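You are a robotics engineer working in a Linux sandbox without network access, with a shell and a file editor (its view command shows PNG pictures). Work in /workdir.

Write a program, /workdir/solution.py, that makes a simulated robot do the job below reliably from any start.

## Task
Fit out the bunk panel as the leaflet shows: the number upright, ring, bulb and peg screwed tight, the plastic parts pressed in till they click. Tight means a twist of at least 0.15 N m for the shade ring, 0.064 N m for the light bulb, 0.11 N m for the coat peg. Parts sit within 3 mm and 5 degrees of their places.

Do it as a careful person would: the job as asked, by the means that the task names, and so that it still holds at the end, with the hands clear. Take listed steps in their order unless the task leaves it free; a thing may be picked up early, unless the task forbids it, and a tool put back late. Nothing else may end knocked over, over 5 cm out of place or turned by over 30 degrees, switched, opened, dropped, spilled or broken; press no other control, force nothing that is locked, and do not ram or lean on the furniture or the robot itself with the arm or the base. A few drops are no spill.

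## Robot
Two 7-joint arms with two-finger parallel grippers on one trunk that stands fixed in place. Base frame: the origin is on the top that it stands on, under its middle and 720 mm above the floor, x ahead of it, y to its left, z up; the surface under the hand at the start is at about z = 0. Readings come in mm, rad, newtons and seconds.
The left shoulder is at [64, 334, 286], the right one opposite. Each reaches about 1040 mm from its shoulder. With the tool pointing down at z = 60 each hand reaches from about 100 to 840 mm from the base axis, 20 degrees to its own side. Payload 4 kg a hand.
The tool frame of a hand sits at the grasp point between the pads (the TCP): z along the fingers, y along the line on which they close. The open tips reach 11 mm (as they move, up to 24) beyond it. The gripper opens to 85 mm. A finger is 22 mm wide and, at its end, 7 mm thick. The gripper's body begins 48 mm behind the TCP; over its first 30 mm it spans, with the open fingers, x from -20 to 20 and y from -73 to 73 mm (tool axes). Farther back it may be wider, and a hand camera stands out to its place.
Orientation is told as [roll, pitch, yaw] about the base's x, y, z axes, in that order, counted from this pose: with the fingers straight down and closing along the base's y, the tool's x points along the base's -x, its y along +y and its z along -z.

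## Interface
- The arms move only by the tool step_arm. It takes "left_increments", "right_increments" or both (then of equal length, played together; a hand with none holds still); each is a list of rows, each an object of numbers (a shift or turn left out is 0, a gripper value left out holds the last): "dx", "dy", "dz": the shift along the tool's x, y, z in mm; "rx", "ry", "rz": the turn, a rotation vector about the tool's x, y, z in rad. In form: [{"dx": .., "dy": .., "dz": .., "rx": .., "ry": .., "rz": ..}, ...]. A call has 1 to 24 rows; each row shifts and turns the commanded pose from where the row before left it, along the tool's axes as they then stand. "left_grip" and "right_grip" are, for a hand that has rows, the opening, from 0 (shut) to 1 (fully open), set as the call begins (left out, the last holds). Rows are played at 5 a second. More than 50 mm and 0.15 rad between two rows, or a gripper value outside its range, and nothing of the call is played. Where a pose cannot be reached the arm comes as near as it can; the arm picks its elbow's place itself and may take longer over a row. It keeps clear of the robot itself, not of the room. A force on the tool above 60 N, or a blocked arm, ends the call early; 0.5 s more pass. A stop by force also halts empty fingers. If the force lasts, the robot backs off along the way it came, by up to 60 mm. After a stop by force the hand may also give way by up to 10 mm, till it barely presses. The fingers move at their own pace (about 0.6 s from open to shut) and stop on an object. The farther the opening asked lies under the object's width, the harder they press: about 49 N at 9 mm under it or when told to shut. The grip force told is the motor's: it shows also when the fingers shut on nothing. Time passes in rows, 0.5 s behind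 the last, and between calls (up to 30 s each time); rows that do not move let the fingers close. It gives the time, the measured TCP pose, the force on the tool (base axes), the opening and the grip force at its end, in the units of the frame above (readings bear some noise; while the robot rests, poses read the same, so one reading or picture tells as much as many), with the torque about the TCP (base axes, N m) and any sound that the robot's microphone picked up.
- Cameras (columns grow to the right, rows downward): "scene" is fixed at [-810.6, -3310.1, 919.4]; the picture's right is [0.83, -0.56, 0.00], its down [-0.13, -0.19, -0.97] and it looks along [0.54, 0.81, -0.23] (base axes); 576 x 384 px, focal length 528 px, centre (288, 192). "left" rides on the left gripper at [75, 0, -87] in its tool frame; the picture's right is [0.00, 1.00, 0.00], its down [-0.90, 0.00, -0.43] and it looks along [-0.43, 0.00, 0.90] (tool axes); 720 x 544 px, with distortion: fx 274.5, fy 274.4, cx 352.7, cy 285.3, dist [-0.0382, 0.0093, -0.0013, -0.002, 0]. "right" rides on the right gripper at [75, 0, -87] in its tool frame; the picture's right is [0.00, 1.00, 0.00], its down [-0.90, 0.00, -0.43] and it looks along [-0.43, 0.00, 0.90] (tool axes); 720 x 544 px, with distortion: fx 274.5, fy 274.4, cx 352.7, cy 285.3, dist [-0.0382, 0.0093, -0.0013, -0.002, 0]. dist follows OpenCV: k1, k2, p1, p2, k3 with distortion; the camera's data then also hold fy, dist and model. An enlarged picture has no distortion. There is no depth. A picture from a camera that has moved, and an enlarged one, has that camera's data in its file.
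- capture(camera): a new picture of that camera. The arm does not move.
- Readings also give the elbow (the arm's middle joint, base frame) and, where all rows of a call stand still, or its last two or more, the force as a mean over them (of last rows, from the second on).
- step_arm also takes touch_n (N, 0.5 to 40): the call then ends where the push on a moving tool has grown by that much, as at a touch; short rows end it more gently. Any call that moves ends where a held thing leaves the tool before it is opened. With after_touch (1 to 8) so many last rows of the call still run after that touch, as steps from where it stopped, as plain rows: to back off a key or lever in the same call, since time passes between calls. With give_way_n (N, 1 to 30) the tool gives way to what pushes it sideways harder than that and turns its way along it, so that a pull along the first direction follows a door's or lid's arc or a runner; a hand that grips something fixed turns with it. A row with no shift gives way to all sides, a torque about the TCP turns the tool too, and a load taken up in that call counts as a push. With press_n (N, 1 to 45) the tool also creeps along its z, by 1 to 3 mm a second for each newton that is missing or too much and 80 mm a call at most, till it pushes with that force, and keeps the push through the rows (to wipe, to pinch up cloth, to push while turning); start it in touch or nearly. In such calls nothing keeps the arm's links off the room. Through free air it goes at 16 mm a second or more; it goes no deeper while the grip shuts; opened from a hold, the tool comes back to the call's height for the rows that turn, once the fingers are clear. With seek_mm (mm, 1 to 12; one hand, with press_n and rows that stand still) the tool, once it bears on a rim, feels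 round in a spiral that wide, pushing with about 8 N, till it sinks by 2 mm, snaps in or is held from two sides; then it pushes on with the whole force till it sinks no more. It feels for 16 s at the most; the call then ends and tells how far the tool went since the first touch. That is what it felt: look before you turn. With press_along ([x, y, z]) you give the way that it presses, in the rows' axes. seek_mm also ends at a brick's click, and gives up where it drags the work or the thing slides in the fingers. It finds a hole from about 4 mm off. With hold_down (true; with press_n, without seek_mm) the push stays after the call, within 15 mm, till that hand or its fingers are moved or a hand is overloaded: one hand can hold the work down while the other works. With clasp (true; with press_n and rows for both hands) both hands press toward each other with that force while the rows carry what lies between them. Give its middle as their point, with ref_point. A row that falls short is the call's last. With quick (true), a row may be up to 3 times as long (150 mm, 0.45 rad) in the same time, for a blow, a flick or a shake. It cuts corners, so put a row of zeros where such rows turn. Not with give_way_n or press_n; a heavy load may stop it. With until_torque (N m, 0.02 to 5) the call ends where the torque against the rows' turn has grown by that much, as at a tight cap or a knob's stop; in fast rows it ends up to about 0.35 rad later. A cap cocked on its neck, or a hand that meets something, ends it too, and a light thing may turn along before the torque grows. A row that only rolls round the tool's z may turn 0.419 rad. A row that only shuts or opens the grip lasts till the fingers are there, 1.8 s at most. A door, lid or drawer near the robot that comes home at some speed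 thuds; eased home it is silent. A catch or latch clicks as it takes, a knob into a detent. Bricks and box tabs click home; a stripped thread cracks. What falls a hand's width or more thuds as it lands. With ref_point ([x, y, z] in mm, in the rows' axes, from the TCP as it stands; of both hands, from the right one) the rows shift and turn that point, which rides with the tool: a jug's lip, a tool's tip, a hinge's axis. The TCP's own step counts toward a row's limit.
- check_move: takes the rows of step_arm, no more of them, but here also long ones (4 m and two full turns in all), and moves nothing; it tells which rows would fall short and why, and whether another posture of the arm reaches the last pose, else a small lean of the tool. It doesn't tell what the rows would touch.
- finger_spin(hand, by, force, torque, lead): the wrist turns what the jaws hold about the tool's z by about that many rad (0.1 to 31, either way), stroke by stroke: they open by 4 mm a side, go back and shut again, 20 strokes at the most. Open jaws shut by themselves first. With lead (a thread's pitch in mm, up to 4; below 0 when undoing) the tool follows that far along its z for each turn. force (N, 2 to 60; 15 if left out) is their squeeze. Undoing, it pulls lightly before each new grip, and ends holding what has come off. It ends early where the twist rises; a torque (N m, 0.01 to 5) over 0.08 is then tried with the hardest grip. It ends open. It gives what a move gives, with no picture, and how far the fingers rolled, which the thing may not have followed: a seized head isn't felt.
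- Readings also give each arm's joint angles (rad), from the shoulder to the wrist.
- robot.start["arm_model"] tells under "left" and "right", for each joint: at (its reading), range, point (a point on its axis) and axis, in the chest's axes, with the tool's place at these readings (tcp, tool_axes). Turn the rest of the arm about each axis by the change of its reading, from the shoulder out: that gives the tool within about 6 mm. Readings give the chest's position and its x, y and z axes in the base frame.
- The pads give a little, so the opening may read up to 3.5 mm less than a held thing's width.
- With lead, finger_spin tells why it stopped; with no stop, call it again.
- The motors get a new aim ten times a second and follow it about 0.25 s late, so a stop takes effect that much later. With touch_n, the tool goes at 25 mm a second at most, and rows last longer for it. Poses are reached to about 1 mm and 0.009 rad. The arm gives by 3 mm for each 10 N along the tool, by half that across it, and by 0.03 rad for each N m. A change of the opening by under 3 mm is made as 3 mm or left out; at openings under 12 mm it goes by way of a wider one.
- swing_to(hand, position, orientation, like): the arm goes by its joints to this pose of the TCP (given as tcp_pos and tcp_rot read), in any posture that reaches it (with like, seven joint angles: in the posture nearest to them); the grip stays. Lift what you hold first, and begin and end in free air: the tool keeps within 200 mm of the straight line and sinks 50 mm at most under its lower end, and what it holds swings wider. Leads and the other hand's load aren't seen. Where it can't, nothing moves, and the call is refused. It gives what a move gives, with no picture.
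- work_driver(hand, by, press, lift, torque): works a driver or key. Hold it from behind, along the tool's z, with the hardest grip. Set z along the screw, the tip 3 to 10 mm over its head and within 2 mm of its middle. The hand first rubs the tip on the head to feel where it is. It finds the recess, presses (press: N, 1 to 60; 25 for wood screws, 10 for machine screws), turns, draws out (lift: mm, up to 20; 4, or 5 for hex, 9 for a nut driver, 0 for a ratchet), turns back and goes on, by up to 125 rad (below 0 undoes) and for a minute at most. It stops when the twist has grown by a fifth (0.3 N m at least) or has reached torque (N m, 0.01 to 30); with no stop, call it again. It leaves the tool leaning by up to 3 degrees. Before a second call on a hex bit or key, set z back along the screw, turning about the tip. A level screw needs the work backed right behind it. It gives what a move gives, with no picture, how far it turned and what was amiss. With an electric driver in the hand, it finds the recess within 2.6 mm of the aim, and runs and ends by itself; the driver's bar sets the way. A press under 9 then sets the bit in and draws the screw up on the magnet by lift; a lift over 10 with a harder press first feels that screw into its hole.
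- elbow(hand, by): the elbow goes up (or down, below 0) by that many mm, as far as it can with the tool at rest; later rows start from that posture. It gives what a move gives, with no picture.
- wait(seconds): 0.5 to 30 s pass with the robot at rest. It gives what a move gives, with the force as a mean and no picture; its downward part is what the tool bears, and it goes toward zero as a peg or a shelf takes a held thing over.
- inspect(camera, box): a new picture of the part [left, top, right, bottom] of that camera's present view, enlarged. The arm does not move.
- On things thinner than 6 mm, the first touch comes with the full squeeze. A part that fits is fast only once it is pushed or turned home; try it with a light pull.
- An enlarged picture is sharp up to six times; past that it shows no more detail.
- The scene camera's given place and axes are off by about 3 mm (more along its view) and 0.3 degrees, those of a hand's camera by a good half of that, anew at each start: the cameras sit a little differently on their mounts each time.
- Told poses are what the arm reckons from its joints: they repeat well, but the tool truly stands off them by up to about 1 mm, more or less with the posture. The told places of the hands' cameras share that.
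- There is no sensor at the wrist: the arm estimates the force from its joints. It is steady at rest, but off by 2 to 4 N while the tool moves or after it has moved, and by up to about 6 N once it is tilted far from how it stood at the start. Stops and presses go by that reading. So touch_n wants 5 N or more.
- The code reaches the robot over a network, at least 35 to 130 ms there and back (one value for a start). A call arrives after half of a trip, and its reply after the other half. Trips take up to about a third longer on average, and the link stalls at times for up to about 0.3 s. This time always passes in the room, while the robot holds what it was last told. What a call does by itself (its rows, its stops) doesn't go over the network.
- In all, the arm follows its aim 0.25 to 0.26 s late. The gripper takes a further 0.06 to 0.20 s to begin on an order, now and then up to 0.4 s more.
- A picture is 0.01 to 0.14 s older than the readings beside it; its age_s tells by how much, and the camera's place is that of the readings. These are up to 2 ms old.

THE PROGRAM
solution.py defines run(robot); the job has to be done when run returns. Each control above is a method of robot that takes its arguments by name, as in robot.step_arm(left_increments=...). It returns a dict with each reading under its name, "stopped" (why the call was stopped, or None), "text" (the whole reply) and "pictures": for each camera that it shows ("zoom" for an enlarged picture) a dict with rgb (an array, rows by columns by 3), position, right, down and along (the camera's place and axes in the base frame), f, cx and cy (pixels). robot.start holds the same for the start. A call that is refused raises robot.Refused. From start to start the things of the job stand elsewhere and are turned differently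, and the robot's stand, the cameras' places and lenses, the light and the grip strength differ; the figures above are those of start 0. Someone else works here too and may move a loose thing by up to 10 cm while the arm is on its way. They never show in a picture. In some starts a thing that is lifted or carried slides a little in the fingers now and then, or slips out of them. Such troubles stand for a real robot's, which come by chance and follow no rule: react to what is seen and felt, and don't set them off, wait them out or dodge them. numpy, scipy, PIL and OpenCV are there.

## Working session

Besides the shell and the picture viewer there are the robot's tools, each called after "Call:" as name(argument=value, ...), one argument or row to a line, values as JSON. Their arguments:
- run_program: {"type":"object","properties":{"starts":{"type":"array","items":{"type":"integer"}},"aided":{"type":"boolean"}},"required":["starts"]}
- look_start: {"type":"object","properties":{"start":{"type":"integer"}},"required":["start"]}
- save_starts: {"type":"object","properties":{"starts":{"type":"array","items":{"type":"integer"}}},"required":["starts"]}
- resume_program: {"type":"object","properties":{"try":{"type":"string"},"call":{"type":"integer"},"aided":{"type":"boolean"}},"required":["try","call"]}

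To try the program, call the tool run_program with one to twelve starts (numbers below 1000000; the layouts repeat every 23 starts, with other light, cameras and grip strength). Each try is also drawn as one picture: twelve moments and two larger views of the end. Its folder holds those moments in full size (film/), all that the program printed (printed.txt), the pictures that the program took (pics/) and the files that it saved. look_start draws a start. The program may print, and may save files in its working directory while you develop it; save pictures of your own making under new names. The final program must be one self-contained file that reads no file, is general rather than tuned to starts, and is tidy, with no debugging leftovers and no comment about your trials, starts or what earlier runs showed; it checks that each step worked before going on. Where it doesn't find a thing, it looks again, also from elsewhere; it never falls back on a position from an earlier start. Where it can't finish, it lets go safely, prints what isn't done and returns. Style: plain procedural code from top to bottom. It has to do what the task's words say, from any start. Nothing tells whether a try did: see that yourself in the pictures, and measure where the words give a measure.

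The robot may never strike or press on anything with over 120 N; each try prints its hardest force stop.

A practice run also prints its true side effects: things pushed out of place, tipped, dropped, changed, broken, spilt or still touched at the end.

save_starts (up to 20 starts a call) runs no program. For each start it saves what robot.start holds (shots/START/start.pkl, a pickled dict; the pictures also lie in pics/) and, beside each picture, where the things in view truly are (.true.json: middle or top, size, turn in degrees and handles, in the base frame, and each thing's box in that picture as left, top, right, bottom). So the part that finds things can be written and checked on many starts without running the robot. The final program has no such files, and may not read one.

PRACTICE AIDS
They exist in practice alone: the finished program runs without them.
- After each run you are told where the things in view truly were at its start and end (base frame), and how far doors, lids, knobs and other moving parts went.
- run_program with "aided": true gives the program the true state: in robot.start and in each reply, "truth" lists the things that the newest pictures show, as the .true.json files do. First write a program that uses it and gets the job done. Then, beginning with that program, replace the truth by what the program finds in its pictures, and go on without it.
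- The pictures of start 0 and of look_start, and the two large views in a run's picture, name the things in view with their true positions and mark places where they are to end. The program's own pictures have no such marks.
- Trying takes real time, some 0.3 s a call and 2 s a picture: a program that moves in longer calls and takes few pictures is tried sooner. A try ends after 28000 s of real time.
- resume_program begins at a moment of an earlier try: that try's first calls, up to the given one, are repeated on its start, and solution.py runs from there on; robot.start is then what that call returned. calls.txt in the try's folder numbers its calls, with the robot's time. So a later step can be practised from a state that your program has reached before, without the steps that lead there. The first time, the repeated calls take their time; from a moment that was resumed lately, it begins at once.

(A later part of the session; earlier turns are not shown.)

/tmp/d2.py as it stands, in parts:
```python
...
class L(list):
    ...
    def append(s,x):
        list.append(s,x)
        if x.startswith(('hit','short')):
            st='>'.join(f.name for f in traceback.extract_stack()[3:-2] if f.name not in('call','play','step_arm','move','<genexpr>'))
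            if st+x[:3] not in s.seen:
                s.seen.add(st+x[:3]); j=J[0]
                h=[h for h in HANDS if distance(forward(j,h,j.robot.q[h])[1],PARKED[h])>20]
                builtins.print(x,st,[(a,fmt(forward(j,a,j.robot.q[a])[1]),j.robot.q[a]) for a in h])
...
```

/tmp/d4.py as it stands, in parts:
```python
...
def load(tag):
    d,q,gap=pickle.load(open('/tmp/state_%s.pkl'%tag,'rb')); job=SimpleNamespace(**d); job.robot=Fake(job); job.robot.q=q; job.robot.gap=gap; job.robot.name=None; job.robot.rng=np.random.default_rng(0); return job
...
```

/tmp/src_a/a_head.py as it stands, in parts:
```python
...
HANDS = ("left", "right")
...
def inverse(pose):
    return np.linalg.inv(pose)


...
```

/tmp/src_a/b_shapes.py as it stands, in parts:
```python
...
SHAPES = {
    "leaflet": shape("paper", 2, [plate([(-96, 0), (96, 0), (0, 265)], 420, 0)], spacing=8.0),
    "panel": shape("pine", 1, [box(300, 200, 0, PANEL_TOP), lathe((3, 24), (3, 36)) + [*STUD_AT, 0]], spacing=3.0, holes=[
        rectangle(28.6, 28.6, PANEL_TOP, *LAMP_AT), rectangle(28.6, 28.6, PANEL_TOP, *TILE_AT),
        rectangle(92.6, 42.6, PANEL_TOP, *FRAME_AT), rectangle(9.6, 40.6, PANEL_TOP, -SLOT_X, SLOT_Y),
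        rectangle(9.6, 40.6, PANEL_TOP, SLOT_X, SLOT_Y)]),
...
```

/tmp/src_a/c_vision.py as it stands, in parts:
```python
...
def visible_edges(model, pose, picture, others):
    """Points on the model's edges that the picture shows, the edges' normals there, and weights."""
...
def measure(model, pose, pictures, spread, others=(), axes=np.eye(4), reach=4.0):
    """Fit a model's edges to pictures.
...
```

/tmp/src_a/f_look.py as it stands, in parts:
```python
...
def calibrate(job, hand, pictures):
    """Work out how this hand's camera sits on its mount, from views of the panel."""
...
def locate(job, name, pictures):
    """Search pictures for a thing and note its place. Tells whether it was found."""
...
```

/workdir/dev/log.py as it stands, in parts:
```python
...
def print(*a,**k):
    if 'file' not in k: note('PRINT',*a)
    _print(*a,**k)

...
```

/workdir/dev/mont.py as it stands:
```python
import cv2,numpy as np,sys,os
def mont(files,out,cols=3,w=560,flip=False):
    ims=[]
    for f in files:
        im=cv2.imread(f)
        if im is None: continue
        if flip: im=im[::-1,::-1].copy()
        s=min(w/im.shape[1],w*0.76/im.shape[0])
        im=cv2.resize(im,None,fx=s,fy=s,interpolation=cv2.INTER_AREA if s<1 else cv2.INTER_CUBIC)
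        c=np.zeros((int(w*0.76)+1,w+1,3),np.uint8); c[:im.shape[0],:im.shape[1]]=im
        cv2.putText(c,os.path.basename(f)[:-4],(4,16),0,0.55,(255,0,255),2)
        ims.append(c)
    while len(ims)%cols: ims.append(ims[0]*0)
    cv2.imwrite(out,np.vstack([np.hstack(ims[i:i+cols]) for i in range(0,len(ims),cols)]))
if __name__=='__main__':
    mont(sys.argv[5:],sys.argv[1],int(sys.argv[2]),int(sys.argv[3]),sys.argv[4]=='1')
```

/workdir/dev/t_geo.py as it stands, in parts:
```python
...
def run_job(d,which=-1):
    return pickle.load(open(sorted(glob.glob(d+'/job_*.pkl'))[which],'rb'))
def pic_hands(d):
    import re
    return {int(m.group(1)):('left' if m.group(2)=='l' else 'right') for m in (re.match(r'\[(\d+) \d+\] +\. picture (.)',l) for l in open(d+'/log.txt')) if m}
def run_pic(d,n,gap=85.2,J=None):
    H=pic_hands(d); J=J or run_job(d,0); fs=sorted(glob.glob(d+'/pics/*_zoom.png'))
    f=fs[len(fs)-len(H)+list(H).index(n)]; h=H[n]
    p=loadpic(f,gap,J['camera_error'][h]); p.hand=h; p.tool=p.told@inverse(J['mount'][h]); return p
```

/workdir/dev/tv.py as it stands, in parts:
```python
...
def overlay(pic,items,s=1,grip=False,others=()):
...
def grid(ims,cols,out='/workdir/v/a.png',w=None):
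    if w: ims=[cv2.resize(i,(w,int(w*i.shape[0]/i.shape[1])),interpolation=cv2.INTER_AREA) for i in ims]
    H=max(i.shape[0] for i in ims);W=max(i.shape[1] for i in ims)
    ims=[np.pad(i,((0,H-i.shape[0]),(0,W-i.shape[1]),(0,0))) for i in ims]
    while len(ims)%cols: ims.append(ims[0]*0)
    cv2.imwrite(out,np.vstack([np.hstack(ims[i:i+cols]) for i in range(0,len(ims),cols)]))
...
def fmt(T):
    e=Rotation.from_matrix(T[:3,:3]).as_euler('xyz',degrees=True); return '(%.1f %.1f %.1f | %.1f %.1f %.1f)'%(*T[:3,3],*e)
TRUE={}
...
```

```bash
cd /workdir; sed -n 1,45p runs/023_start65/log.txt | cut -c1-160 | grep -n "picture\|swing" | head -40; ls runs/023_start65/pics | head -30; grep -n "layout 19\|^19 " summ.txt | head; sed -n 1,30p dev/t_geo.py
```

```text
2:[2 8]     . swing_to l 0 {} -> [299.6, 565.1, 329.8] F [0.5, -0.3, 0.9] M [0.13, 0.04, 0.03] gap 85.3 0.0   
5:[5 20]     . swing_to r 0 {} -> [300.3, -564.6, 329.8] F [1.3, -0.8, 0.5] M [0.06, 0.18, -0.01] gap 85.3 0.1   
7:[7 26]     . swing_to l 0 {} -> [299.7, 44.6, 329.8] F [1.2, -0.2, 0.1] M [-0.03, 0.35, -0.1] gap 85.3 0.1   
9:[9 27]     . picture l f 264
10:[10 30]     . swing_to l 0 {} -> [299.6, 305.5, 329.9] F [0.9, -0.5, 0.5] M [0.04, 0.12, 0.02] gap 85.3 0.0   
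12:[12 31]     . picture l f 264
13:[13 34]     . swing_to l 0 {} -> [300.1, 565.9, 329.7] F [0.5, -1.1, 1.5] M [0.2, -0.03, 0.09] gap 85.3 0.0   
15:[15 35]     . picture l f 264
16:[16 41]     . swing_to r 0 {} -> [300.4, -44.7, 329.7] F [1.1, -0.7, -0.7] M [0.11, 0.11, -0.04] gap 85.3 0.2   
18:[18 42]     . picture r f 264
19:[19 45]     . swing_to r 0 {} -> [299.6, -305.4, 330.0] F [1.0, -0.3, -1.6] M [-0.11, 0.27, -0.02] gap 85.3 0.0   
21:[21 46]     . picture r f 264
22:[22 49]     . swing_to r 0 {} -> [299.5, -565.1, 329.7] F [2.4, -0.2, -0.1] M [-0.06, 0.36, -0.05] gap 85.3 0.1   
24:[24 50]     . picture r f 264
25:[25 59]     . swing_to l 0 {} -> [297.7, 184.8, 194.3] F [0.4, 0.6, -0.5] M [-0.09, 0.17, -0.09] gap 85.3 0.0   
27:[27 60]     . picture l f 422
28:[28 70]     . swing_to l 0 {} -> [335.6, 98.1, 204.6] F [-0.5, -0.7, 0.4] M [0.19, 0.04, -0.15] gap 85.3 0.0   
30:[30 71]     . picture l f 418
31:[31 77]     . swing_to l 0 {} -> [300.1, 565.0, 330.4] F [0.9, 0.3, -0.1] M [-0.02, 0.07, -0.09] gap 85.3 0.0   
33:[33 81]     . swing_to r 0 {} -> [444.4, -254.6, 265.8] F [0.7, -0.5, -0.2] M [-0.01, 0.09, 0.0] gap 85.3 0.1   
34:[34 84]     . swing_to r 0 {} -> [231.8, 72.0, 191.6] F [0.7, -1.2, -0.5] M [0.07, 0.11, -0.05] gap 85.3 0.0   
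36:[36 85]     . picture r f 406
37:[37 94]     . swing_to r 0 {} -> [372.6, 110.3, 191.6] F [-0.4, 0.8, -0.3] M [-0.15, -0.07, -0.05] gap 85.3 0.1   
39:[39 95]     . picture r f 396
000_left.json
000_left.png
000_right.json
000_right.png
000_scene.json
000_scene.png
012_zoom.json
012_zoom.png
015_zoom.json
015_zoom.png
019_zoom.json
019_zoom.png
023_zoom.json
023_zoom.png
026_zoom.json
026_zoom.png
030_zoom.json
030_zoom.png
034_zoom.json
034_zoom.png
038_zoom.json
038_zoom.png
046_zoom.json
046_zoom.png
050_zoom.json
050_zoom.png
054_zoom.json
054_zoom.png
058_zoom.json
058_zoom.png
401:19 [543.7, 397.4, 256.7] [0.0, 0.0, 0.0] [373.9, -38.7, 296.8] [0.0, 0.0, 0.0] [-0.0, -0.1, 285.6] [-105.4   12.1  800. ] 274.5
exec(open('/workdir/dev/tv.py').read())
np.set_printoptions(precision=2,suppress=True,linewidth=200)
def run_job(d,which=-1):
    return pickle.load(open(sorted(glob.glob(d+'/job_*.pkl'))[which],'rb'))
def pic_hands(d):
    import re
    return {int(m.group(1)):('left' if m.group(2)=='l' else 'right') for m in (re.match(r'\[(\d+) \d+\] +\. picture (.)',l) for l in open(d+'/log.txt')) if m}
def run_pic(d,n,gap=85.2,J=None):
    H=pic_hands(d); J=J or run_job(d,0); fs=sorted(glob.glob(d+'/pics/*_zoom.png'))
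    f=fs[len(fs)-len(H)+list(H).index(n)]; h=H[n]
    p=loadpic(f,gap,J['camera_error'][h]); p.hand=h; p.tool=p.told@inverse(J['mount'][h]); return p
```

```bash
cd /workdir; python3 dev/lg.py 023_start65 shade frame | cut -c1-200 | head -70
```

```text
79 190s ===== shade
79  plan_staging shade left cost 3.1 open 74 lean 15/15 base None from (310.3 -351.9 -2.9 | 0 0 4.8) to (340 -300 0 | 0 0 0)
87  seen_again shade True a0.92 (311.5 -357.4 2.3 | 0 0 -0.7)
87  approach shade left cost 3.1 open 74 lean 15/15 base None from (311.5 -357.4 2.3 | 0 0 -0.7) to (340 -300 0 | 0 0 0)
90   l 3 {left_grip: 0.546} -> [310.5,-352.7,29.8] F [0,0.2,-0.8] gap 46.4 0.1 @3 the held thing left the tool
92  take TROUBLE the fingers missed the shade
92  PRINT Trying again: the fingers missed the shade.
104  best_match shade [94,97,104] table 0.30 (334.5 -352.7 0.6 | 0 0 3.7) space 0.24 (334.8 -353.9 -0.4 | 2.9 12.3 -14.8)
104  find_again shade(334.5 -352.7 0.6 | 0 0 3.7)
104 240s ===== shade
107  seen_again shade True a0.92 (334.9 -353.2 0.6 | 0 -0.1 4.9)
107  approach shade right cost 3.7 open 74 lean 0/0 base panel from (334.9 -353.2 0.6 | 0 -0.1 4.9) to (342.5 202.9 31.7 | 0.1 0 75.9)
111  low_way 24 poses z 44 38 56 60 61 61 61 99
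115  held shade a0.87 (-0.5 0.5 0.2 | 0 0.2 0.1)
116  base panel a0.82 change (2 0.3 0.4 | 0 0 0)
116  base panel a0.80 change (0.1 -0.1 -1.1 | 0 -0.1 0)
118   r 13 {touch_n: 7} F [-0.4,0.9,0.6] gap 56.7 49 part(-99.3 46.1 33.5 | 0.2 0 165.5) @13 touch
125  base panel a0.72 change (-0.8 0.2 0.4 | -0.1 0.1 0.1)
125  base panel a0.85 change (-0.9 -0.1 -0.2 | 0.2 -0.1 0)
125  seated shade 0.91 (0 -0.2 1 | 0.2 -0.2 -0.6)
125 276s ===== ring
131  seen_again ring True a0.81 (436.4 372.2 0.7 | 0 0 11.7)
131  approach ring left cost 4.5 open 53 lean 0/0 base panel from (436.4 372.2 0.7 | 0 0 11.7) to (342.9 202.5 33.4 | 0 -0.1 -29.1)
135  low_way 9 poses z 57 57 51 67 80 96 108 112 112
140  held ring a0.83 (0.2 2.2 -0.7 | 0.2 0.6 0.1)
141  base panel a0.70 change (1.1 3.7 0.9 | 0 0.3 -0.2)
141  base panel a0.72 change (0.2 0 0 | 0.1 0.1 0)
143  held ring a0.82 (0.3 -0.8 0.2 | 0.1 0 0)
144  base panel a0.76 change (-0.1 0.4 0 | 0 -0.1 0)
144  base panel a0.74 change (-0.1 -0.2 -0.1 | 0 0 0)
146   l 12 {touch_n: 7} F [0.3,-0.5,1.9] gap 36.7 54.4 part(-98.1 46 40.2 | 0.2 -0.1 59.9) @11 touch
149   finger_spin l 0 {by: 20,force: 20,torque: 0.25,lead: 2} -> [341.6,204.1,73.2] F [-0.3,0.7,1.2] gap 54.3 0.2 {fingers rolled: 16.755,strokes: 6}
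150   finger_spin l 0 {by: 20,force: 20,torque: 0.25,lead: 2} -> [341.8,204.2,72.5] F [-0.1,-0.3,0.1] gap 54.8 0.2 TIGHT {fingers rolled: 2.077,strokes: 3}
154  base panel a0.85 change (0.2 -8.2 0.6 | 0 -0.3 0.1)
154  base panel a0.81 change (0.3 0 -0.1 | -0.1 0.2 0.1)
154  seated ring 0.90 (-0.2 0.8 0 | 0.5 -0.3 0.3)
154 402s ===== bulb
154  plan_staging bulb left cost 10 open 54 lean 21/52 base stand from (447.4 -63.4 5.6 | 0 71 -101.3) to (381 -115 4.6 | 0.1 0.1 -105.7)
157  seen_again bulb True a0.85 (451.4 -61 8.5 | 0 71.1 -101.1)
157  approach bulb left cost 10 open 54 lean 21/52 base stand from (451.4 -61 8.5 | 0 71.1 -101.1) to (381 -115 4.6 | 0.1 0.1 -105.7)
161  low_way 19 poses z 53 58 84 84 66 70 72 72 95 95
170  held bulb a0.56 (-0.9 2.1 1.5 | -1.3 -5.9 1.2)
170  base stand a0.82 change (4.2 0.3 -3.1 | 0 0.1 -0.4)
170  base stand a0.82 change (0 0 0 | 0 0 0)
172  held bulb a0.60 (-0.8 1 1.1 | -0.7 0 0.6)
172  base stand a0.83 change (-0.1 0.2 0.2 | 0 0 -0.1)
172  base stand a0.83 change (0 0 0 | 0 0 0)
176 444s ===== bulb
182  seen_again bulb True a0.96 (378.6 -122 4.7 | 0 0 -109)
184  seen_again bulb True a0.97 (378.6 -122 4.7 | 0 0 -109)
184  approach bulb right cost 1.4 open 61 lean 0/0 base panel from (378.6 -122 4.7 | 0 0 -109) to (338.6 200.7 38.9 | 0 0.2 -74.1)
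188  low_way 14 poses z 96 96 96 71 70 70 70 70 70 72 97 122 129 129
191  held bulb a0.75 (-3.8 -0.1 0.4 | 1.1 -3.9 0.1)
192  base panel a0.80 change (-1.5 4.1 -0.5 | 0 -0.3 0)
192  base panel a0.73 change (0.1 0 0.1 | 0 0 0.1)
194  held bulb a0.76 (-0.1 -0.5 -0.3 | 0.4 -0.1 0)
195  base panel a0.83 change (-0.3 0 -0.1 | 0 0.1 -0.1)
195  base panel a0.77 change (0 0 -0.2 | 0.1 -0.1 0)
197   r 11 {touch_n: 7} F [1,-0.3,1.9] gap 44.8 30.1 part(-99.2 45.8 58.1 | -0.1 0.2 15.2) @5 touch
199   r 6 {press_n: 10,seek_mm: 4} F [0.8,-0.1,0.8] gap 44.8 28.9 part(-103.4 46.5 28.9 | 2.5 1.9 15.1) @6 it sank and bears again,or is held from two sides {the right tool went since the first touch:
203   finger_spin r 0 {by: 20,force: 20,torque: 0.1,lead: 2.8} -> [342.8,208.1,83.2] F [1.3,-0.8,0.8] gap 0 43 the grip shut on nothing {fingers rolled: 3.142,strokes: 2}
204   finger_spin r 0 {by: 20,force: 20,torque: 0.1,lead: 2.8} -> [342.8,208.2,83.2] F [1,-0.7,0.7] gap 0 43.9 the jaws are shut,and hold nothing
205   finger_spin r 0 {by: 20,force: 20,torque: 0.1,lead: 2.8} -> [342.8,208.2,83.2] F [1,-0.8,0.7] gap 0 43.5 the jaws are shut,and hold nothing
206   finger_spin r 0 {by: 20,force: 20,torque: 0.1,lead: 2.8} -> [342.8,208.2,83.2] F [1.2,-0.8,1] gap 0 43.2 the jaws are shut,and hold nothing
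207   finger_spin r 0 {by: -9.142,force: 40,lead: -2.8} -> [342.8,208.2,83.2] F [1.2,-0.6,0.9] gap 0 43.1 the jaws are shut,and hold nothing
209  seat_part TROUBLE the bulb did not screw on
209  PRINT Trying again: the bulb did not screw on.
220  best_match bulb [212,214,220] table 0.22 (483.8 -24.8 4.7 | 0 71 114.9) space 0.32 (456 59.7 45.3 | 129.6 42.9 36.7)
220  find_again bulb(456 59.7 45.3 | 162.3 60.7 77.3)
220 548s ===== bulb
```

Call:
save_starts(
  starts=[58,59,60,61,62,63,64,65,66,67,68,69],
)

```text
shots/58: start.pkl, pics/000_scene.true.json, pics/000_right.true.json, pics/000_left.true.json
shots/59: start.pkl, pics/000_scene.true.json, pics/000_right.true.json, pics/000_left.true.json
shots/60: start.pkl, pics/000_scene.true.json, pics/000_right.true.json, pics/000_left.true.json
shots/61: start.pkl, pics/000_scene.true.json, pics/000_right.true.json, pics/000_left.true.json
shots/62: start.pkl, pics/000_scene.true.json, pics/000_right.true.json, pics/000_left.true.json
shots/63: start.pkl, pics/000_scene.true.json, pics/000_right.true.json, pics/000_left.true.json
shots/64: start.pkl, pics/000_scene.true.json, pics/000_right.true.json, pics/000_left.true.json
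shots/65: start.pkl, pics/000_scene.true.json, pics/000_right.true.json, pics/000_left.true.json
shots/66: start.pkl, pics/000_scene.true.json, pics/000_right.true.json, pics/000_left.true.json
shots/67: start.pkl, pics/000_scene.true.json, pics/000_right.true.json, pics/000_left.true.json
shots/68: start.pkl, pics/000_scene.true.json, pics/000_right.true.json, pics/000_left.true.json
shots/69: start.pkl, pics/000_scene.true.json, pics/000_right.true.json, pics/000_left.true.json
```

```bash
cd /workdir; cat dev/tv.py; sed -n 1,60p dev/t_geo.py | tail -5; ls shots | tr '\n' ' '
```

```text
"""offline helpers"""
import sys,json,glob,pickle,os,time
src=''.join(open(f).read() for f in sorted(glob.glob('/workdir/src/*.py')))
exec(src)
MOUNT=np.eye(4); MOUNT[:3]=np.column_stack([[0,1,0],[-0.9026,0,-0.4305],[-0.4305,0,0.9026],[74.8,0,-87.6]])
def loadpic(f,gap=85.2,err=np.eye(4)):
    f=f[:-4] if f.endswith('.png') else f
    d=json.load(open(f+'.json')); rgb=cv2.imread(f+'.png')[:,:,::-1].astype(np.float32)
    if 'dist' in d:
        K=np.array([[d['f'],0,d['cx']-.5],[0,d['fy'],d['cy']-.5],[0,0,1]]); rgb=cv2.undistort(rgb,K,np.array(d['dist']))
    told=camera_pose(d)
    return SimpleNamespace(rgb=rgb,f=d['f'],told=told,centre=np.array([d['cx'],d['cy']])-.5,pose=told@err,tool=told@inverse(MOUNT),gripper=gripper_solids(gap),colours=None)
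def overlay(pic,items,s=1,grip=False,others=()):
    im=cv2.resize(pic.rgb[:,:,::-1].astype(np.uint8),None,fx=s,fy=s,interpolation=cv2.INTER_CUBIC)
    for m,T in items:
        P,n,w=visible_edges(m,T,pic,others)
        for p,ww in zip(project(pic,apply(T,P)),w):
            cv2.circle(im,tuple((((p+.5)*s-.5)*8).round().astype(int).tolist()),6,(255,0,255) if ww==1 else (0,255,255),-1,cv2.LINE_AA,3)
    if grip:
        for b in pic.gripper:
            cv2.polylines(im,[cv2.convexHull((project(pic,apply(pic.tool,b.points))*s).astype(np.int32))],True,(0,255,0),1)
    return im
def grid(ims,cols,out='/workdir/v/a.png',w=None):
    if w: ims=[cv2.resize(i,(w,int(w*i.shape[0]/i.shape[1])),interpolation=cv2.INTER_AREA) for i in ims]
    H=max(i.shape[0] for i in ims);W=max(i.shape[1] for i in ims)
    ims=[np.pad(i,((0,H-i.shape[0]),(0,W-i.shape[1]),(0,0))) for i in ims]
    while len(ims)%cols: ims.append(ims[0]*0)
    cv2.imwrite(out,np.vstack([np.hstack(ims[i:i+cols]) for i in range(0,len(ims),cols)]))
def P(x,y,yaw,z=0): return shift(x,y,z)@turn(Z,np.radians(yaw))
def fmt(T):
    e=Rotation.from_matrix(T[:3,:3]).as_euler('xyz',degrees=True); return '(%.1f %.1f %.1f | %.1f %.1f %.1f)'%(*T[:3,3],*e)
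TRUE={}
for s in range(23):
    TRUE[s]={}
    for c in ['scene','left','right']:
        for t in json.load(open(f'/workdir/shots/{s}/pics/000_{c}.true.json'))['things']: TRUE[s][t['name']]=t
NAMES={'panel':'bunk panel','leaflet':'leaflet','block':'slotted block','stand':'bulb stand','holder':'lamp holder','shade':'lamp shade','ring':'shade ring','bulb':'light bulb','frame':'module frame','orange module':'touch switch module','blue module':'wide port module','black module':'slim port module','cover':'cover plate','peg':'coat peg','tile':'bed number tile','ledge':'phone ledge'}
def survey_sets():
    out={}
    for d in sorted(glob.glob('/workdir/runs/00[78]_start*')):
        s=int(d.split('start')[1]); out[s]=sorted(glob.glob(d+'/pics/*_zoom.png'))
    return out
    return {int(m.group(1)):('left' if m.group(2)=='l' else 'right') for m in (re.match(r'\[(\d+) \d+\] +\. picture (.)',l) for l in open(d+'/log.txt')) if m}
def run_pic(d,n,gap=85.2,J=None):
    H=pic_hands(d); J=J or run_job(d,0); fs=sorted(glob.glob(d+'/pics/*_zoom.png'))
    f=fs[len(fs)-len(H)+list(H).index(n)]; h=H[n]
    p=loadpic(f,gap,J['camera_error'][h]); p.hand=h; p.tool=p.told@inverse(J['mount'][h]); return p
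0 1 10 11 12 13 14 15 16 17 18 19 2 20 21 22 3 4 5 58 59 6 60 61 62 63 64 65 66 67 68 69 7 8 9 
```

```bash
cd /workdir; cat > /tmp/c1.py <<'E'
exec(open('/workdir/dev/t_geo.py').read())
def truth(s):
    T={}
    for c in ['scene','left','right']:
        for t in json.load(open(f'/workdir/shots/{s}/pics/000_{c}.true.json'))['things']: T[t['name']]=t
    return T
if __name__=='__main__':
    print(truth(65)['bunk panel']); print(TRUE[19]['bunk panel'])
    for s in range(58,70):
        J=run_job(f'runs/023_start{s}',0); t=truth(s)['bunk panel']
        print(s,fmt(J['places']['panel']),{k:v for k,v in t.items() if k not in('name','box')})
E
python3 /tmp/c1.py
```

```text
{'name': 'bunk panel', 'centre': [298.0, 105.0, 18.0], 'size': [300.0, 200.0, 36.0], 'yaw': -89.0, 'tilt': 0, 'foot_top_z': [0.0, 36.0], 'box': [356, -3, 711, 175]}
{'name': 'bunk panel', 'centre': [298.0, 105.0, 18.0], 'size': [300.0, 200.0, 36.0], 'yaw': -89.0, 'tilt': 0, 'foot_top_z': [0.0, 36.0], 'box': [345, 48, 626, 239]}
58 (345.7 -94.3 0.0 | 0.0 0.0 -91.7) {'centre': [345.0, -95.0, 18.0], 'size': [300.0, 200.0, 36.0], 'yaw': -92.0, 'tilt': 0, 'foot_top_z': [0.0, 36.0]}
59 (316.4 -201.4 0.0 | 0.0 0.0 -90.6) {'centre': [317.0, -202.0, 18.0], 'size': [300.0, 200.0, 36.0], 'yaw': -91.0, 'tilt': 0, 'foot_top_z': [0.0, 36.0]}
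60 (288.7 -0.0 0.0 | 0.0 0.0 -89.2) {'centre': [289.0, 0.0, 18.0], 'size': [300.0, 200.0, 36.0], 'yaw': -89.0, 'tilt': 0, 'foot_top_z': [0.0, 36.0]}
61 (310.7 -87.4 0.0 | 0.0 0.0 -91.5) {'centre': [311.0, -87.0, 18.0], 'size': [300.0, 200.0, 36.0], 'yaw': -92.0, 'tilt': 0, 'foot_top_z': [0.0, 36.0]}
62 (270.3 61.1 0.0 | 0.0 0.0 -90.1) {'centre': [271.0, 62.0, 18.0], 'size': [300.0, 200.0, 36.0], 'yaw': -90.0, 'tilt': 0, 'foot_top_z': [0.0, 36.0]}
63 (224.3 71.9 0.0 | 0.0 0.0 8.3) {'centre': [224.0, 72.0, 18.0], 'size': [300.0, 200.0, 36.0], 'yaw': 8.0, 'tilt': 0, 'foot_top_z': [0.0, 36.0]}
64 (311.7 217.0 0.0 | 0.0 0.0 -89.5) {'centre': [312.0, 216.0, 18.0], 'size': [300.0, 200.0, 36.0], 'yaw': -90.0, 'tilt': 0, 'foot_top_z': [0.0, 36.0]}
65 (297.8 104.4 0.0 | 0.0 0.0 -89.2) {'centre': [298.0, 105.0, 18.0], 'size': [300.0, 200.0, 36.0], 'yaw': -89.0, 'tilt': 0, 'foot_top_z': [0.0, 36.0]}
66 (258.5 48.5 0.0 | 0.0 0.0 -4.2) {'centre': [259.0, 48.0, 18.0], 'size': [300.0, 200.0, 36.0], 'yaw': -4.0, 'tilt': 0, 'foot_top_z': [0.0, 36.0]}
67 (303.4 105.1 0.0 | 0.0 0.0 -92.0) {'centre': [303.0, 105.0, 18.0], 'size': [300.0, 200.0, 36.0], 'yaw': -92.0, 'tilt': 0, 'foot_top_z': [0.0, 36.0]}
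68 (295.1 99.9 0.0 | 0.0 0.0 -90.0) {'centre': [295.0, 100.0, 18.0], 'size': [300.0, 200.0, 36.0], 'yaw': -90.0, 'tilt': 0, 'foot_top_z': [0.0, 36.0]}
69 (342.7 -206.8 0.0 | 0.0 0.0 -91.6) {'centre': [343.0, -208.0, 18.0], 'size': [300.0, 200.0, 36.0], 'yaw': -92.0, 'tilt': 0, 'foot_top_z': [0.0, 36.0]}
```

```bash
cd /workdir; cat > /tmp/c2.py <<'E'
exec(open('/tmp/c1.py').read().split("if __name__")[0])
s=int(sys.argv[1]); hand=sys.argv[2]; d=f'runs/023_start{s}'
J=run_job(d,0); H=pic_hands(d); n0=int(sorted(glob.glob(d+'/job_*.pkl'))[0].split('job_')[1][:3])
ims=[]
for n,h in H.items():
    if n>n0 or h!=hand: continue
    p=run_pic(d,n,J=J); p.pose=p.told.copy()
    others=[(SHAPES[k],J['places'][k]) for k in('leaflet','block')]
    pose,a=measure(SHAPES['panel'],J['places']['panel'],[p],np.array([4,4,3,.01,.01,.01]),others,reach=7.)
    npts=len(visible_edges(SHAPES['panel'],pose,p,others)[0][::4])
    err=inverse(p.told)@J['places']['panel']@inverse(pose)@p.told
    print(n,h,'%.2f'%a,npts,fmt(pose),'err',fmt(err),'cam',fmt(p.told))
    ims.append(overlay(p,[(SHAPES['panel'],pose)],others=others))
grid(ims,3,w=600)
E
OMP_NUM_THREADS=1 python3 /tmp/c2.py 65 right; OMP_NUM_THREADS=1 python3 /tmp/c2.py 65 left
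```

```text
18 right 0.89 162 (296.8 101.2 4.0 | 0.1 0.1 -89.2) err (-2.1 2.3 5.0 | 0.1 0.1 -0.0) cam (299.6 -121.1 418.2 | 154.4 0.1 -180.0)
21 right 0.90 131 (297.1 101.0 4.5 | -0.3 0.1 -89.3) err (0.4 2.0 5.2 | 0.1 -0.2 -0.2) cam (300.1 -380.9 418.3 | 154.3 0.1 -180.0)
24 right 0.93 18 (296.8 105.0 1.3 | 0.8 -0.1 -88.7) err (-0.4 -2.5 1.9 | -0.1 0.5 0.8) cam (300.5 -640.6 418.3 | 154.3 0.1 -180.0)
36 right 0.97 124 (301.4 104.8 2.7 | -0.1 0.2 -89.2) err (-2.5 2.0 4.0 | 0.0 0.2 0.1) cam (299.2 108.0 280.2 | 154.6 0.2 -59.9)
39 right 0.91 117 (294.5 105.7 2.8 | 0.0 -0.0 -89.2) err (-1.3 2.0 4.0 | 0.0 0.0 -0.1) cam (297.5 109.3 280.2 | 154.6 -0.1 90.3)
9 left 0.89 142 (297.7 109.4 2.4 | -0.0 0.1 -89.0) err (0.1 2.8 4.1 | -0.1 -0.1 0.2) cam (300.3 120.3 417.6 | 154.6 0.0 0.1)
12 left 0.83 163 (298.3 109.5 2.2 | -0.2 0.3 -89.0) err (-0.9 1.4 4.5 | -0.3 0.1 0.3) cam (300.4 379.5 417.3 | 154.7 0.1 0.1)
15 left 0.80 110 (299.0 109.3 1.4 | -0.4 0.2 -88.9) err (-2.4 1.3 4.5 | -0.2 0.3 0.4) cam (300.6 639.4 418.1 | 154.7 0.0 0.1)
27 left 0.91 106 (299.3 100.8 2.2 | -0.1 0.0 -89.0) err (1.8 2.5 3.6 | 0.0 -0.1 0.2) cam (297.1 108.8 281.5 | 154.3 0.3 179.9)
30 left 0.91 116 (295.3 108.5 1.3 | -0.1 0.2 -89.0) err (0.7 2.3 3.7 | -0.1 -0.1 0.2) cam (298.3 184.5 271.4 | 141.0 7.9 29.2)
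```

View /workdir/v/a.png

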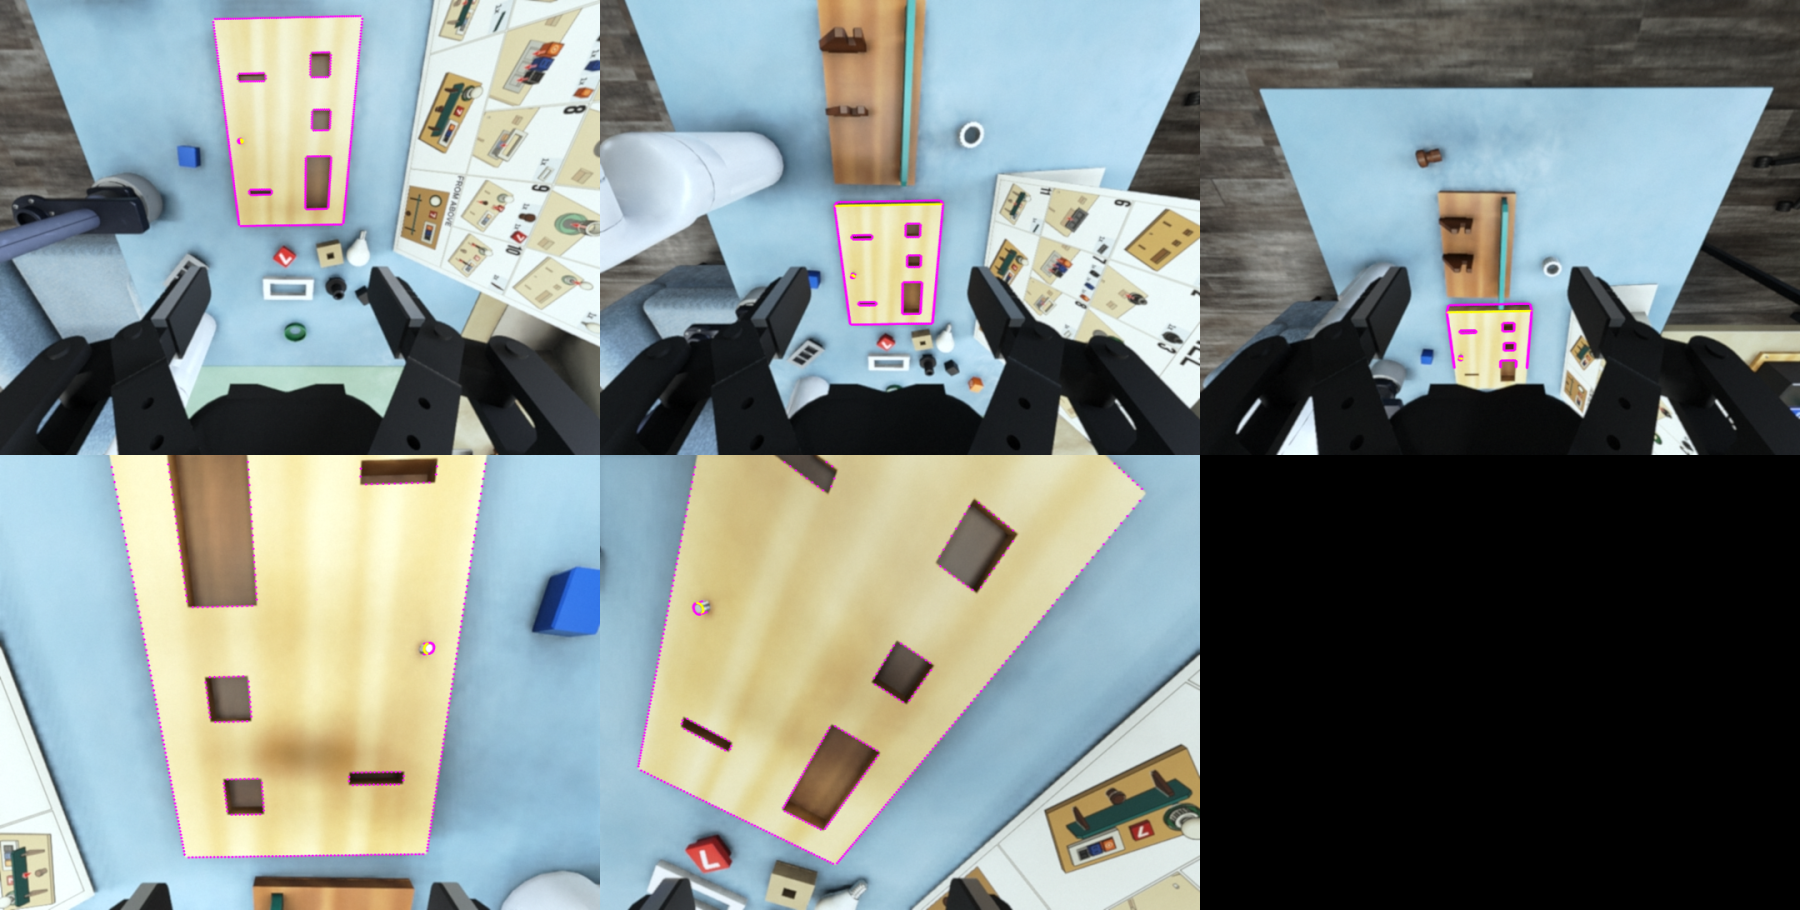

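```bash
cd /workdir; cat > /tmp/c3.py <<'E'
exec(open('/tmp/c1.py').read().split("if __name__")[0])
def first_pics(d):
    J=run_job(d,0); H=pic_hands(d); n0=int(sorted(glob.glob(d+'/job_*.pkl'))[0].split('job_')[1][:3])
    ps=[]
    for n,h in H.items():
        if n>n0: break
        p=run_pic(d,n,J=J); p.pose=p.told.copy(); p.n=n; ps.append(p)
    return J,ps
if __name__=='__main__':
    d=sys.argv[1]; J,ps=first_pics(d)
    job=SimpleNamespace(places={},camera_error={h:np.eye(4) for h in HANDS},fitted=[])
    for name in('leaflet','panel','block'): locate(job,name,ps[:6]); print(name,fmt(job.places[name]))
    _m=measure
    def measure(*a,**k):
        r=_m(*a,**k); print(a[2][0].n,'%.2f'%r[1],fmt(r[0])); return r
    for h in HANDS:
        calibrate(job,h,[p for p in ps if p.hand==h]); print(h,fmt(job.camera_error[h]),fmt(job.places['panel']))
E
OMP_NUM_THREADS=1 python3 /tmp/c3.py runs/023_start65
```

```text
leaflet (604.6 107.9 1.2 | 0.1 -0.1 93.2)
panel (297.7 109.4 1.7 | -0.1 0.3 -89.1)
block (272.2 417.2 1.7 | -0.0 -0.0 -90.9)
9 0.89 (297.7 109.4 2.4 | -0.0 0.1 -89.0)
12 0.82 (298.3 109.6 2.3 | -0.2 0.3 -88.9)
15 0.80 (299.0 109.7 1.5 | -0.4 0.4 -89.0)
27 0.57 (299.1 110.5 2.2 | -0.0 0.1 -89.0)
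30 0.91 (295.3 108.5 1.3 | -0.1 0.2 -89.0)
left (3.0 -1.1 1.2 | -0.0 -0.4 0.2) (297.4 109.7 0.0 | 0.0 0.0 -89.3)
18 0.89 (296.8 101.2 4.0 | 0.1 0.1 -89.2)
21 0.90 (297.1 101.2 4.5 | -0.3 0.1 -89.3)
24 0.92 (296.8 107.6 -0.2 | 0.8 0.0 -88.8)
36 0.97 (301.4 104.8 2.7 | -0.1 0.2 -89.2)
39 0.92 (294.5 105.7 2.8 | 0.0 -0.0 -89.2)
right (-1.2 2.1 4.1 | 0.1 0.0 -0.1) (297.8 104.4 0.0 | 0.0 0.0 -89.2)
```

```bash
cd /workdir; python3 dev/lg.py 023_start65 220 620 -v | grep -v "low_way\|base panel\|press_n: [0-9]*}" | cut -c1-210 | head -90
```

```text
220  best_match bulb [212,214,220] table 0.22 (483.8 -24.8 4.7 | 0 71 114.9) space 0.32 (456 59.7 45.3 | 129.6 42.9 36.7)
220  find_again bulb(456 59.7 45.3 | 162.3 60.7 77.3)
220 548s ===== bulb
220  plan_staging bulb left cost 5.2 open 61 lean 15/39 base None from (456 59.7 45.3 | 162.3 60.7 77.3) to (482.9 459.6 5.3 | -36.9 66 -159.5)
223  seen_again bulb True a0.84 (456 59.7 45.3 | 162.3 60.7 77.3) -> (455.3 64.9 49.2 | 162.3 60.6 79.6)
223  approach bulb left cost 5.2 open 61 lean 15/39 base None from (455.3 64.9 49.2 | 162.3 60.6 79.6) to (482.9 459.6 5.3 | -36.9 66 -159.5)
225   l 13 {touch_n: 9} -> [463,16,31.9] F [-0.5,-1.2,0.5] gap 62.4 0.1
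231  held bulb a0.44 (-0.7 1 -2 | -0.1 3.4 -0.5)
234   l 3 {touch_n: 7} F [-1.1,-0.2,5] gap 43.2 19.6 part(-353 189.7 7.2 | -38.1 66.2 -71.8)
237 581s ===== bulb
237  plan_staging bulb right cost 4 open 61 lean 41/30 base stand from (482.9 459.6 5.3 | -36.9 66 -159.5) to (384.9 -113.5 1.7 | 0 0 -166.1)
244  seen_again bulb True a0.86 (482.9 459.6 5.3 | -36.9 66 -159.5) -> (479.8 459.1 6.4 | -36.9 66 -164.3)
244  approach bulb right cost 4 open 61 lean 41/30 base stand from (479.8 459.1 6.4 | -36.9 66 -164.3) to (384.9 -113.5 1.7 | 0 0 -166.1)
246   r 13 {touch_n: 9} -> [448.1,412.5,29.6] F [1.4,0.4,0.9] gap 61.3 0
252  held bulb a0.82 (-1.7 1.2 0.4 | -0.2 0.2 0)
252  base stand a0.87 change (-4.1 -1.8 2.2 | 0.1 0 1)
252  base stand a0.87 change (0 0 0 | 0 0 0)
254  held bulb a0.82 (0.2 0.2 0.1 | 0 0.1 0)
254  base stand a0.88 change (0 -0.3 0.1 | 0 0 0)
254  base stand a0.88 change (0 0 0 | 0 0 0)
256   r 9 {touch_n: 7} F [0.7,-0.9,4.8] gap 43.5 25.4 part(221.6 79.6 3.9 | -0.3 -0.3 -76.2)
258 622s ===== bulb
260  seen_again bulb True a0.97 (381.4 -116.6 4 | -0.1 0 -165.1) -> (382 -115.7 4.8 | -0.1 0 -165.1)
262   r 12 {touch_n: 9} -> [382.3,-115.9,59.6] F [1.5,-0.5,1.5] gap 62.4 0.2
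267  held bulb a0.87 (-0.8 0.3 0.4 | 1.1 -0.7 0)
270   r 11 {touch_n: 7} F [0.7,-0.7,1.6] gap 44.3 33.4 part(-98 46.3 46.4 | 0.2 -0.1 -90.2) @9 touch
273   finger_spin r 0 {by: 20,force: 20,torque: 0.1,lead: 2.8} -> [342.8,202.7,95.9] F [1.5,-0.1,-0.5] gap 64.5 0.1 {fingers rolled: 15.708,strokes: 6}
274   finger_spin r 0 {by: 20,force: 20,torque: 0.1,lead: 2.8} -> [342.4,203.9,95.8] F [0.3,0,0.1] gap 64.5 0 TIGHT {fingers rolled: 2.513,strokes: 3}
278  seated bulb 0.91 (0 -0.3 0.8 | -0.1 -0.3 0)
278 740s ===== frame
278  plan_staging frame left cost 3.4 open 20 lean 15/15 base None from (66.2 -169.3 -1.6 | 0.1 -0.1 -132.1) to (400 -360 0 | 0 0 -150)
285  seen_again frame True a0.83 (66.2 -169.3 -1.6 | 0.1 -0.1 -132.1) -> (70.1 -173.5 1.7 | 0.1 0 -132.5)
285  approach frame left cost 3.4 open 20 lean 15/15 base None from (70.1 -173.5 1.7 | 0.1 0 -132.5) to (400 -360 0 | 0 0 -150)
287   l 13 {touch_n: 9} -> [56.2,-180.7,36.7] F [0.2,-0.5,1.2] gap 20.5 0
290  take TROUBLE the fingers missed the frame
290  PRINT Trying again: the fingers missed the frame.
297  best_match frame [292,294,297] table 0.27 (98.4 -121.4 -0.6 | 0.2 0.2 -131.9) space 0.16 (99.8 -119.9 30.6 | 179.6 -2.5 -131.6)
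297  find_again frame(98.4 -121.4 -0.6 | 0.2 0.2 -131.9)
297 779s ===== frame
300  seen_again frame True a0.86 (98.4 -121.4 -0.6 | 0.2 0.2 -131.9) -> (97.3 -122.2 0.8 | 0.1 0.1 -131.8)
302   l 13 {touch_n: 9} -> [87.3,-133.3,33.5] F [1.4,0.7,1] gap 20 0.1
307  held frame a0.84 (-0.1 1.8 0.2 | 0 0.7 0.2)
310  held frame a0.82 (-0.2 -0.1 0.1 | 0.1 -0.2 -0.1)
313   l 7 {touch_n: 7} F [0,0.7,3.6] gap 4.3 50.2 part(71.8 48 11 | 0.4 -0.1 0.1)
317  seated frame 0.90 (-0.1 0.3 1.2 | 0.4 0.3 -0.1)
317 810s ===== orange module
320  seen_again orange module True a0.88 (565.6 -309.3 12 | -38.2 90 121.7) -> (562.7 -306.9 9.7 | -20.3 89.9 138.6)
320  look_from_aside orange module True (562.7 -306.9 9.7 | -20.3 89.9 138.6)
320  plan_staging orange module left cost 6.3 open 48 lean 45/45 base None from (562.7 -306.9 9.7 | -20.3 89.9 138.6) to (520 -360 0 | 0 0 -90)
322  seen_again orange module True a0.85 (562.7 -306.9 9.7 | -20.3 89.9 138.6) -> (561.9 -307.6 9.6 | -20.5 89.9 138.4)
322  approach orange module left cost 6.3 open 48 lean 45/45 base None from (561.9 -307.6 9.6 | -20.5 89.9 138.4) to (520 -360 0 | 0 0 -90)
324   l 13 {touch_n: 9} -> [532.4,-295.7,25.9] F [-0.7,-0.5,-0.2] gap 48.1 0
333  held orange module a0.76 (-3.2 1.1 2.5 | -0.7 -3.7 -0.4)
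335   l 3 {touch_n: 7} F [0.9,0.3,1.6] gap 32.1 54.4 part(467.8 211.2 4.7 | 0 -0.3 -0.4) @3 touch
338  held orange module a0.81 (0.1 0.3 0.3 | 0.4 -0.1 0.2)
340   l 4 {touch_n: 7} F [0,2.2,6.2] gap 32.1 54.5 part(468 210.9 4.8 | -0.1 -0.6 -1.1)
344  held orange module a0.76 (-0.7 -0.3 0.1 | 0.3 0 0.1)
346   l 3 {touch_n: 7} F [-0.7,1,6.3] gap 32.1 53.5 part(468.8 211.5 4.2 | 0.1 -0.5 -0.9)
348  set_down TROUBLE the orange module met something
348  PRINT Trying again: the orange module met something.
356  held orange module a0.81 (-0.9 0 0.2 | 0 0.2 0.1)
358   l 3 {touch_n: 7} F [1.3,-0.2,2.6] gap 32.1 53.9 part(416.1 253.7 9.5 | 70.8 89.9 -41.1)
373  best_match orange module [368,370,373] table 0.62 (564.5 -310.6 13 | 127.3 89.9 -74.1) space 0.73 (564.5 -310.6 13 | 132.5 89.6 -68.9)
373  find_again orange module(564.5 -310.6 13 | 132.5 89.6 -68.9)
373 905s ===== orange module
375  seen_again orange module True a0.95 (564.5 -310.6 13 | 132.5 89.6 -68.9) -> (565.1 -311.1 12.3 | 53.9 90 -147.5)
375  look_from_aside orange module True (565.1 -311.1 12.3 | 53.9 90 -147.5)
375  plan_staging orange module left cost 5.8 open 48 lean 45/45 base None from (565.1 -311.1 12.3 | 53.9 90 -147.5) to (520 -360 0 | 0 0 -90)
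382  seen_again orange module True a0.83 (565.1 -311.1 12.3 | 53.9 90 -147.5) -> (561.2 -308.1 9.7 | -12.1 90 146.3)
382  approach orange module left cost 5.8 open 48 lean 45/45 base None from (561.2 -308.1 9.7 | -12.1 90 146.3) to (520 -360 0 | 0 0 -90)
384   l 12 {touch_n: 9} -> [534.5,-297,23.7] F [0.8,-0.1,1.4] gap 47.5 0
395  held orange module a0.70 (0.5 0.4 0.2 | 0.6 -0.1 0.5)
398   l 4 {touch_n: 7} F [-1,1.3,6.6] gap 32.1 53.4 part(469.1 211.5 4.6 | 0.2 -0.2 -0.5)
402  held orange module a0.73 (-0.2 0.6 0 | 0.4 0 0.2)
404   l 3 {touch_n: 7} F [0.7,0.5,1.2] gap 32.1 53.6 part(467.8 211.6 4.5 | 0.8 -0.5 -0.3) @3 touch
407  held orange module a0.70 (0 0 -0.3 | -0.1 0 -0.2)
409   l 3 {touch_n: 7} F [0.2,1.3,1.6] gap 32.1 53.6 part(467.1 212.2 4.5 | 0.8 -0.6 -0.7) @3 touch
410  set_down TROUBLE the orange module met something
410  PRINT Trying again: the orange module met something.
417  held orange module a0.80 (-0.4 0.2 0.4 | 0 0 0.2)
419   l 3 {touch_n: 7} F [0.4,-0.5,1.1] gap 32.1 54.4 part(416.2 252.9 9.1 | -86.5 89.8 161.4)
434  best_match orange module [429,431,434] table 0.61 (564.5 -310.4 13.5 | 138.4 89.9 -61.6) space 0.73 (564.6 -310.4 13.6 | 147.4 89.4 -52.5)
434  find_again orange module(564.6 -310.4 13.6 | 147.4 89.4 -52.5)
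434 1017s ===== orange module
436  seen_again orange module True a0.96 (564.6 -310.4 13.6 | 147.4 89.4 -52.5) -> (565.1 -311.1 12.2 | 51.9 90 -147.9)
436  look_from_aside orange module True (565.1 -311.1 12.2 | 51.9 90 -147.9)
436  plan_staging orange module left cost 5.7 open 48 lean 45/45 base None from (565.1 -311.1 12.2 | 51.9 90 -147.9) to (520 -360 0 | 0 0 -90)
444  seen_again orange module True a0.83 (565.1 -311.1 12.2 | 51.9 90 -147.9) -> (561.4 -308.2 9.7 | -10 90 150)
444  approach orange module left cost 5.7 open 48 lean 45/45 base None from (561.4 -308.2 9.7 | -10 90 150) to (520 -360 0 | 0 0 -90)
446   l 12 {touch_n: 9} -> [534.1,-298.7,24] F [-0.4,-0.5,1] gap 47.5 0.1
```

```bash
cd /workdir/runs/023_start65; python3 ../../dev/mont.py /workdir/v/a.png 3 600 0 o170_held_bulb.jpg o172_held_bulb.jpg o182_seen_bulb.jpg o184_seen_bulb.jpg o191_held_bulb.jpg o194_held_bulb.jpg 2>&1 | tail -2; ls o19* o18* o17*
```

```text
o1703_match_left_bracket.jpg
o1707_match_left_bracket.jpg
o170_base_bulb.jpg
o170_held_bulb.jpg
o1710_match_left_bracket.jpg
o1713_match_left_bracket.jpg
o1715_match_left_bracket.jpg
o1717_match_left_bracket.jpg
o1729_match_left_bracket.jpg
o172_base_bulb.jpg
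o172_held_bulb.jpg
o1732_match_left_bracket.jpg
o1735_match_left_bracket.jpg
o1738_match_left_bracket.jpg
o1741_match_left_bracket.jpg
o1744_match_left_bracket.jpg
o1747_match_left_bracket.jpg
o1749_match_left_bracket.jpg
o1751_match_left_bracket.jpg
o1763_match_left_bracket.jpg
o1766_match_left_bracket.jpg
o1769_match_left_bracket.jpg
o1771_match_left_bracket.jpg
o1774_match_left_bracket.jpg
o1777_match_left_bracket.jpg
o1783_match_left_bracket.jpg
o1787_match_left_bracket.jpg
o1790_match_left_bracket.jpg
o1793_match_left_bracket.jpg
o1796_match_left_bracket.jpg
o1799_match_left_bracket.jpg
o1811_match_left_bracket.jpg
o1814_match_left_bracket.jpg
o1817_match_left_bracket.jpg
o1820_match_left_bracket.jpg
o1823_match_left_bracket.jpg
o1826_match_left_bracket.jpg
o1828_match_left_bracket.jpg
o182_seen_bulb.jpg
o1830_match_left_bracket.jpg
o1832_match_left_bracket.jpg
o1844_match_left_bracket.jpg
o1847_match_left_bracket.jpg
o184_seen_bulb.jpg
o1850_match_left_bracket.jpg
o1852_match_left_bracket.jpg
o1855_match_left_bracket.jpg
o1858_match_left_bracket.jpg
o1864_match_left_bracket.jpg
o1868_match_left_bracket.jpg
o1871_match_left_bracket.jpg
o1875_match_left_bracket.jpg
o1877_match_left_bracket.jpg
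o1880_match_left_bracket.jpg
o1892_match_left_bracket.jpg
o1894_match_left_bracket.jpg
o1897_match_left_bracket.jpg
o1900_match_left_bracket.jpg
o1902_match_left_bracket.jpg
o1904_match_left_bracket.jpg
o1906_match_left_bracket.jpg
o1908_match_left_bracket.jpg
o1910_match_left_bracket.jpg
o191_base_bulb.jpg
o191_held_bulb.jpg
o1922_match_left_bracket.jpg
o1925_match_left_bracket.jpg
o1928_match_left_bracket.jpg
o192_base_bulb.jpg
o1930_match_left_bracket.jpg
o1933_match_left_bracket.jpg
o1936_match_left_bracket.jpg
o1942_match_left_bracket.jpg
o1946_match_left_bracket.jpg
o1949_match_left_bracket.jpg
o194_base_bulb.jpg
o194_held_bulb.jpg
o1952_match_left_bracket.jpg
o1955_match_left_bracket.jpg
o1958_match_left_bracket.jpg
o195_base_bulb.jpg
o1970_match_left_bracket.jpg
o1972_match_left_bracket.jpg
o1975_match_left_bracket.jpg
o1979_match_left_bracket.jpg
o1981_match_left_bracket.jpg
o1983_match_left_bracket.jpg
o1985_match_left_bracket.jpg
o1987_match_left_bracket.jpg
o1989_match_left_bracket.jpg
```

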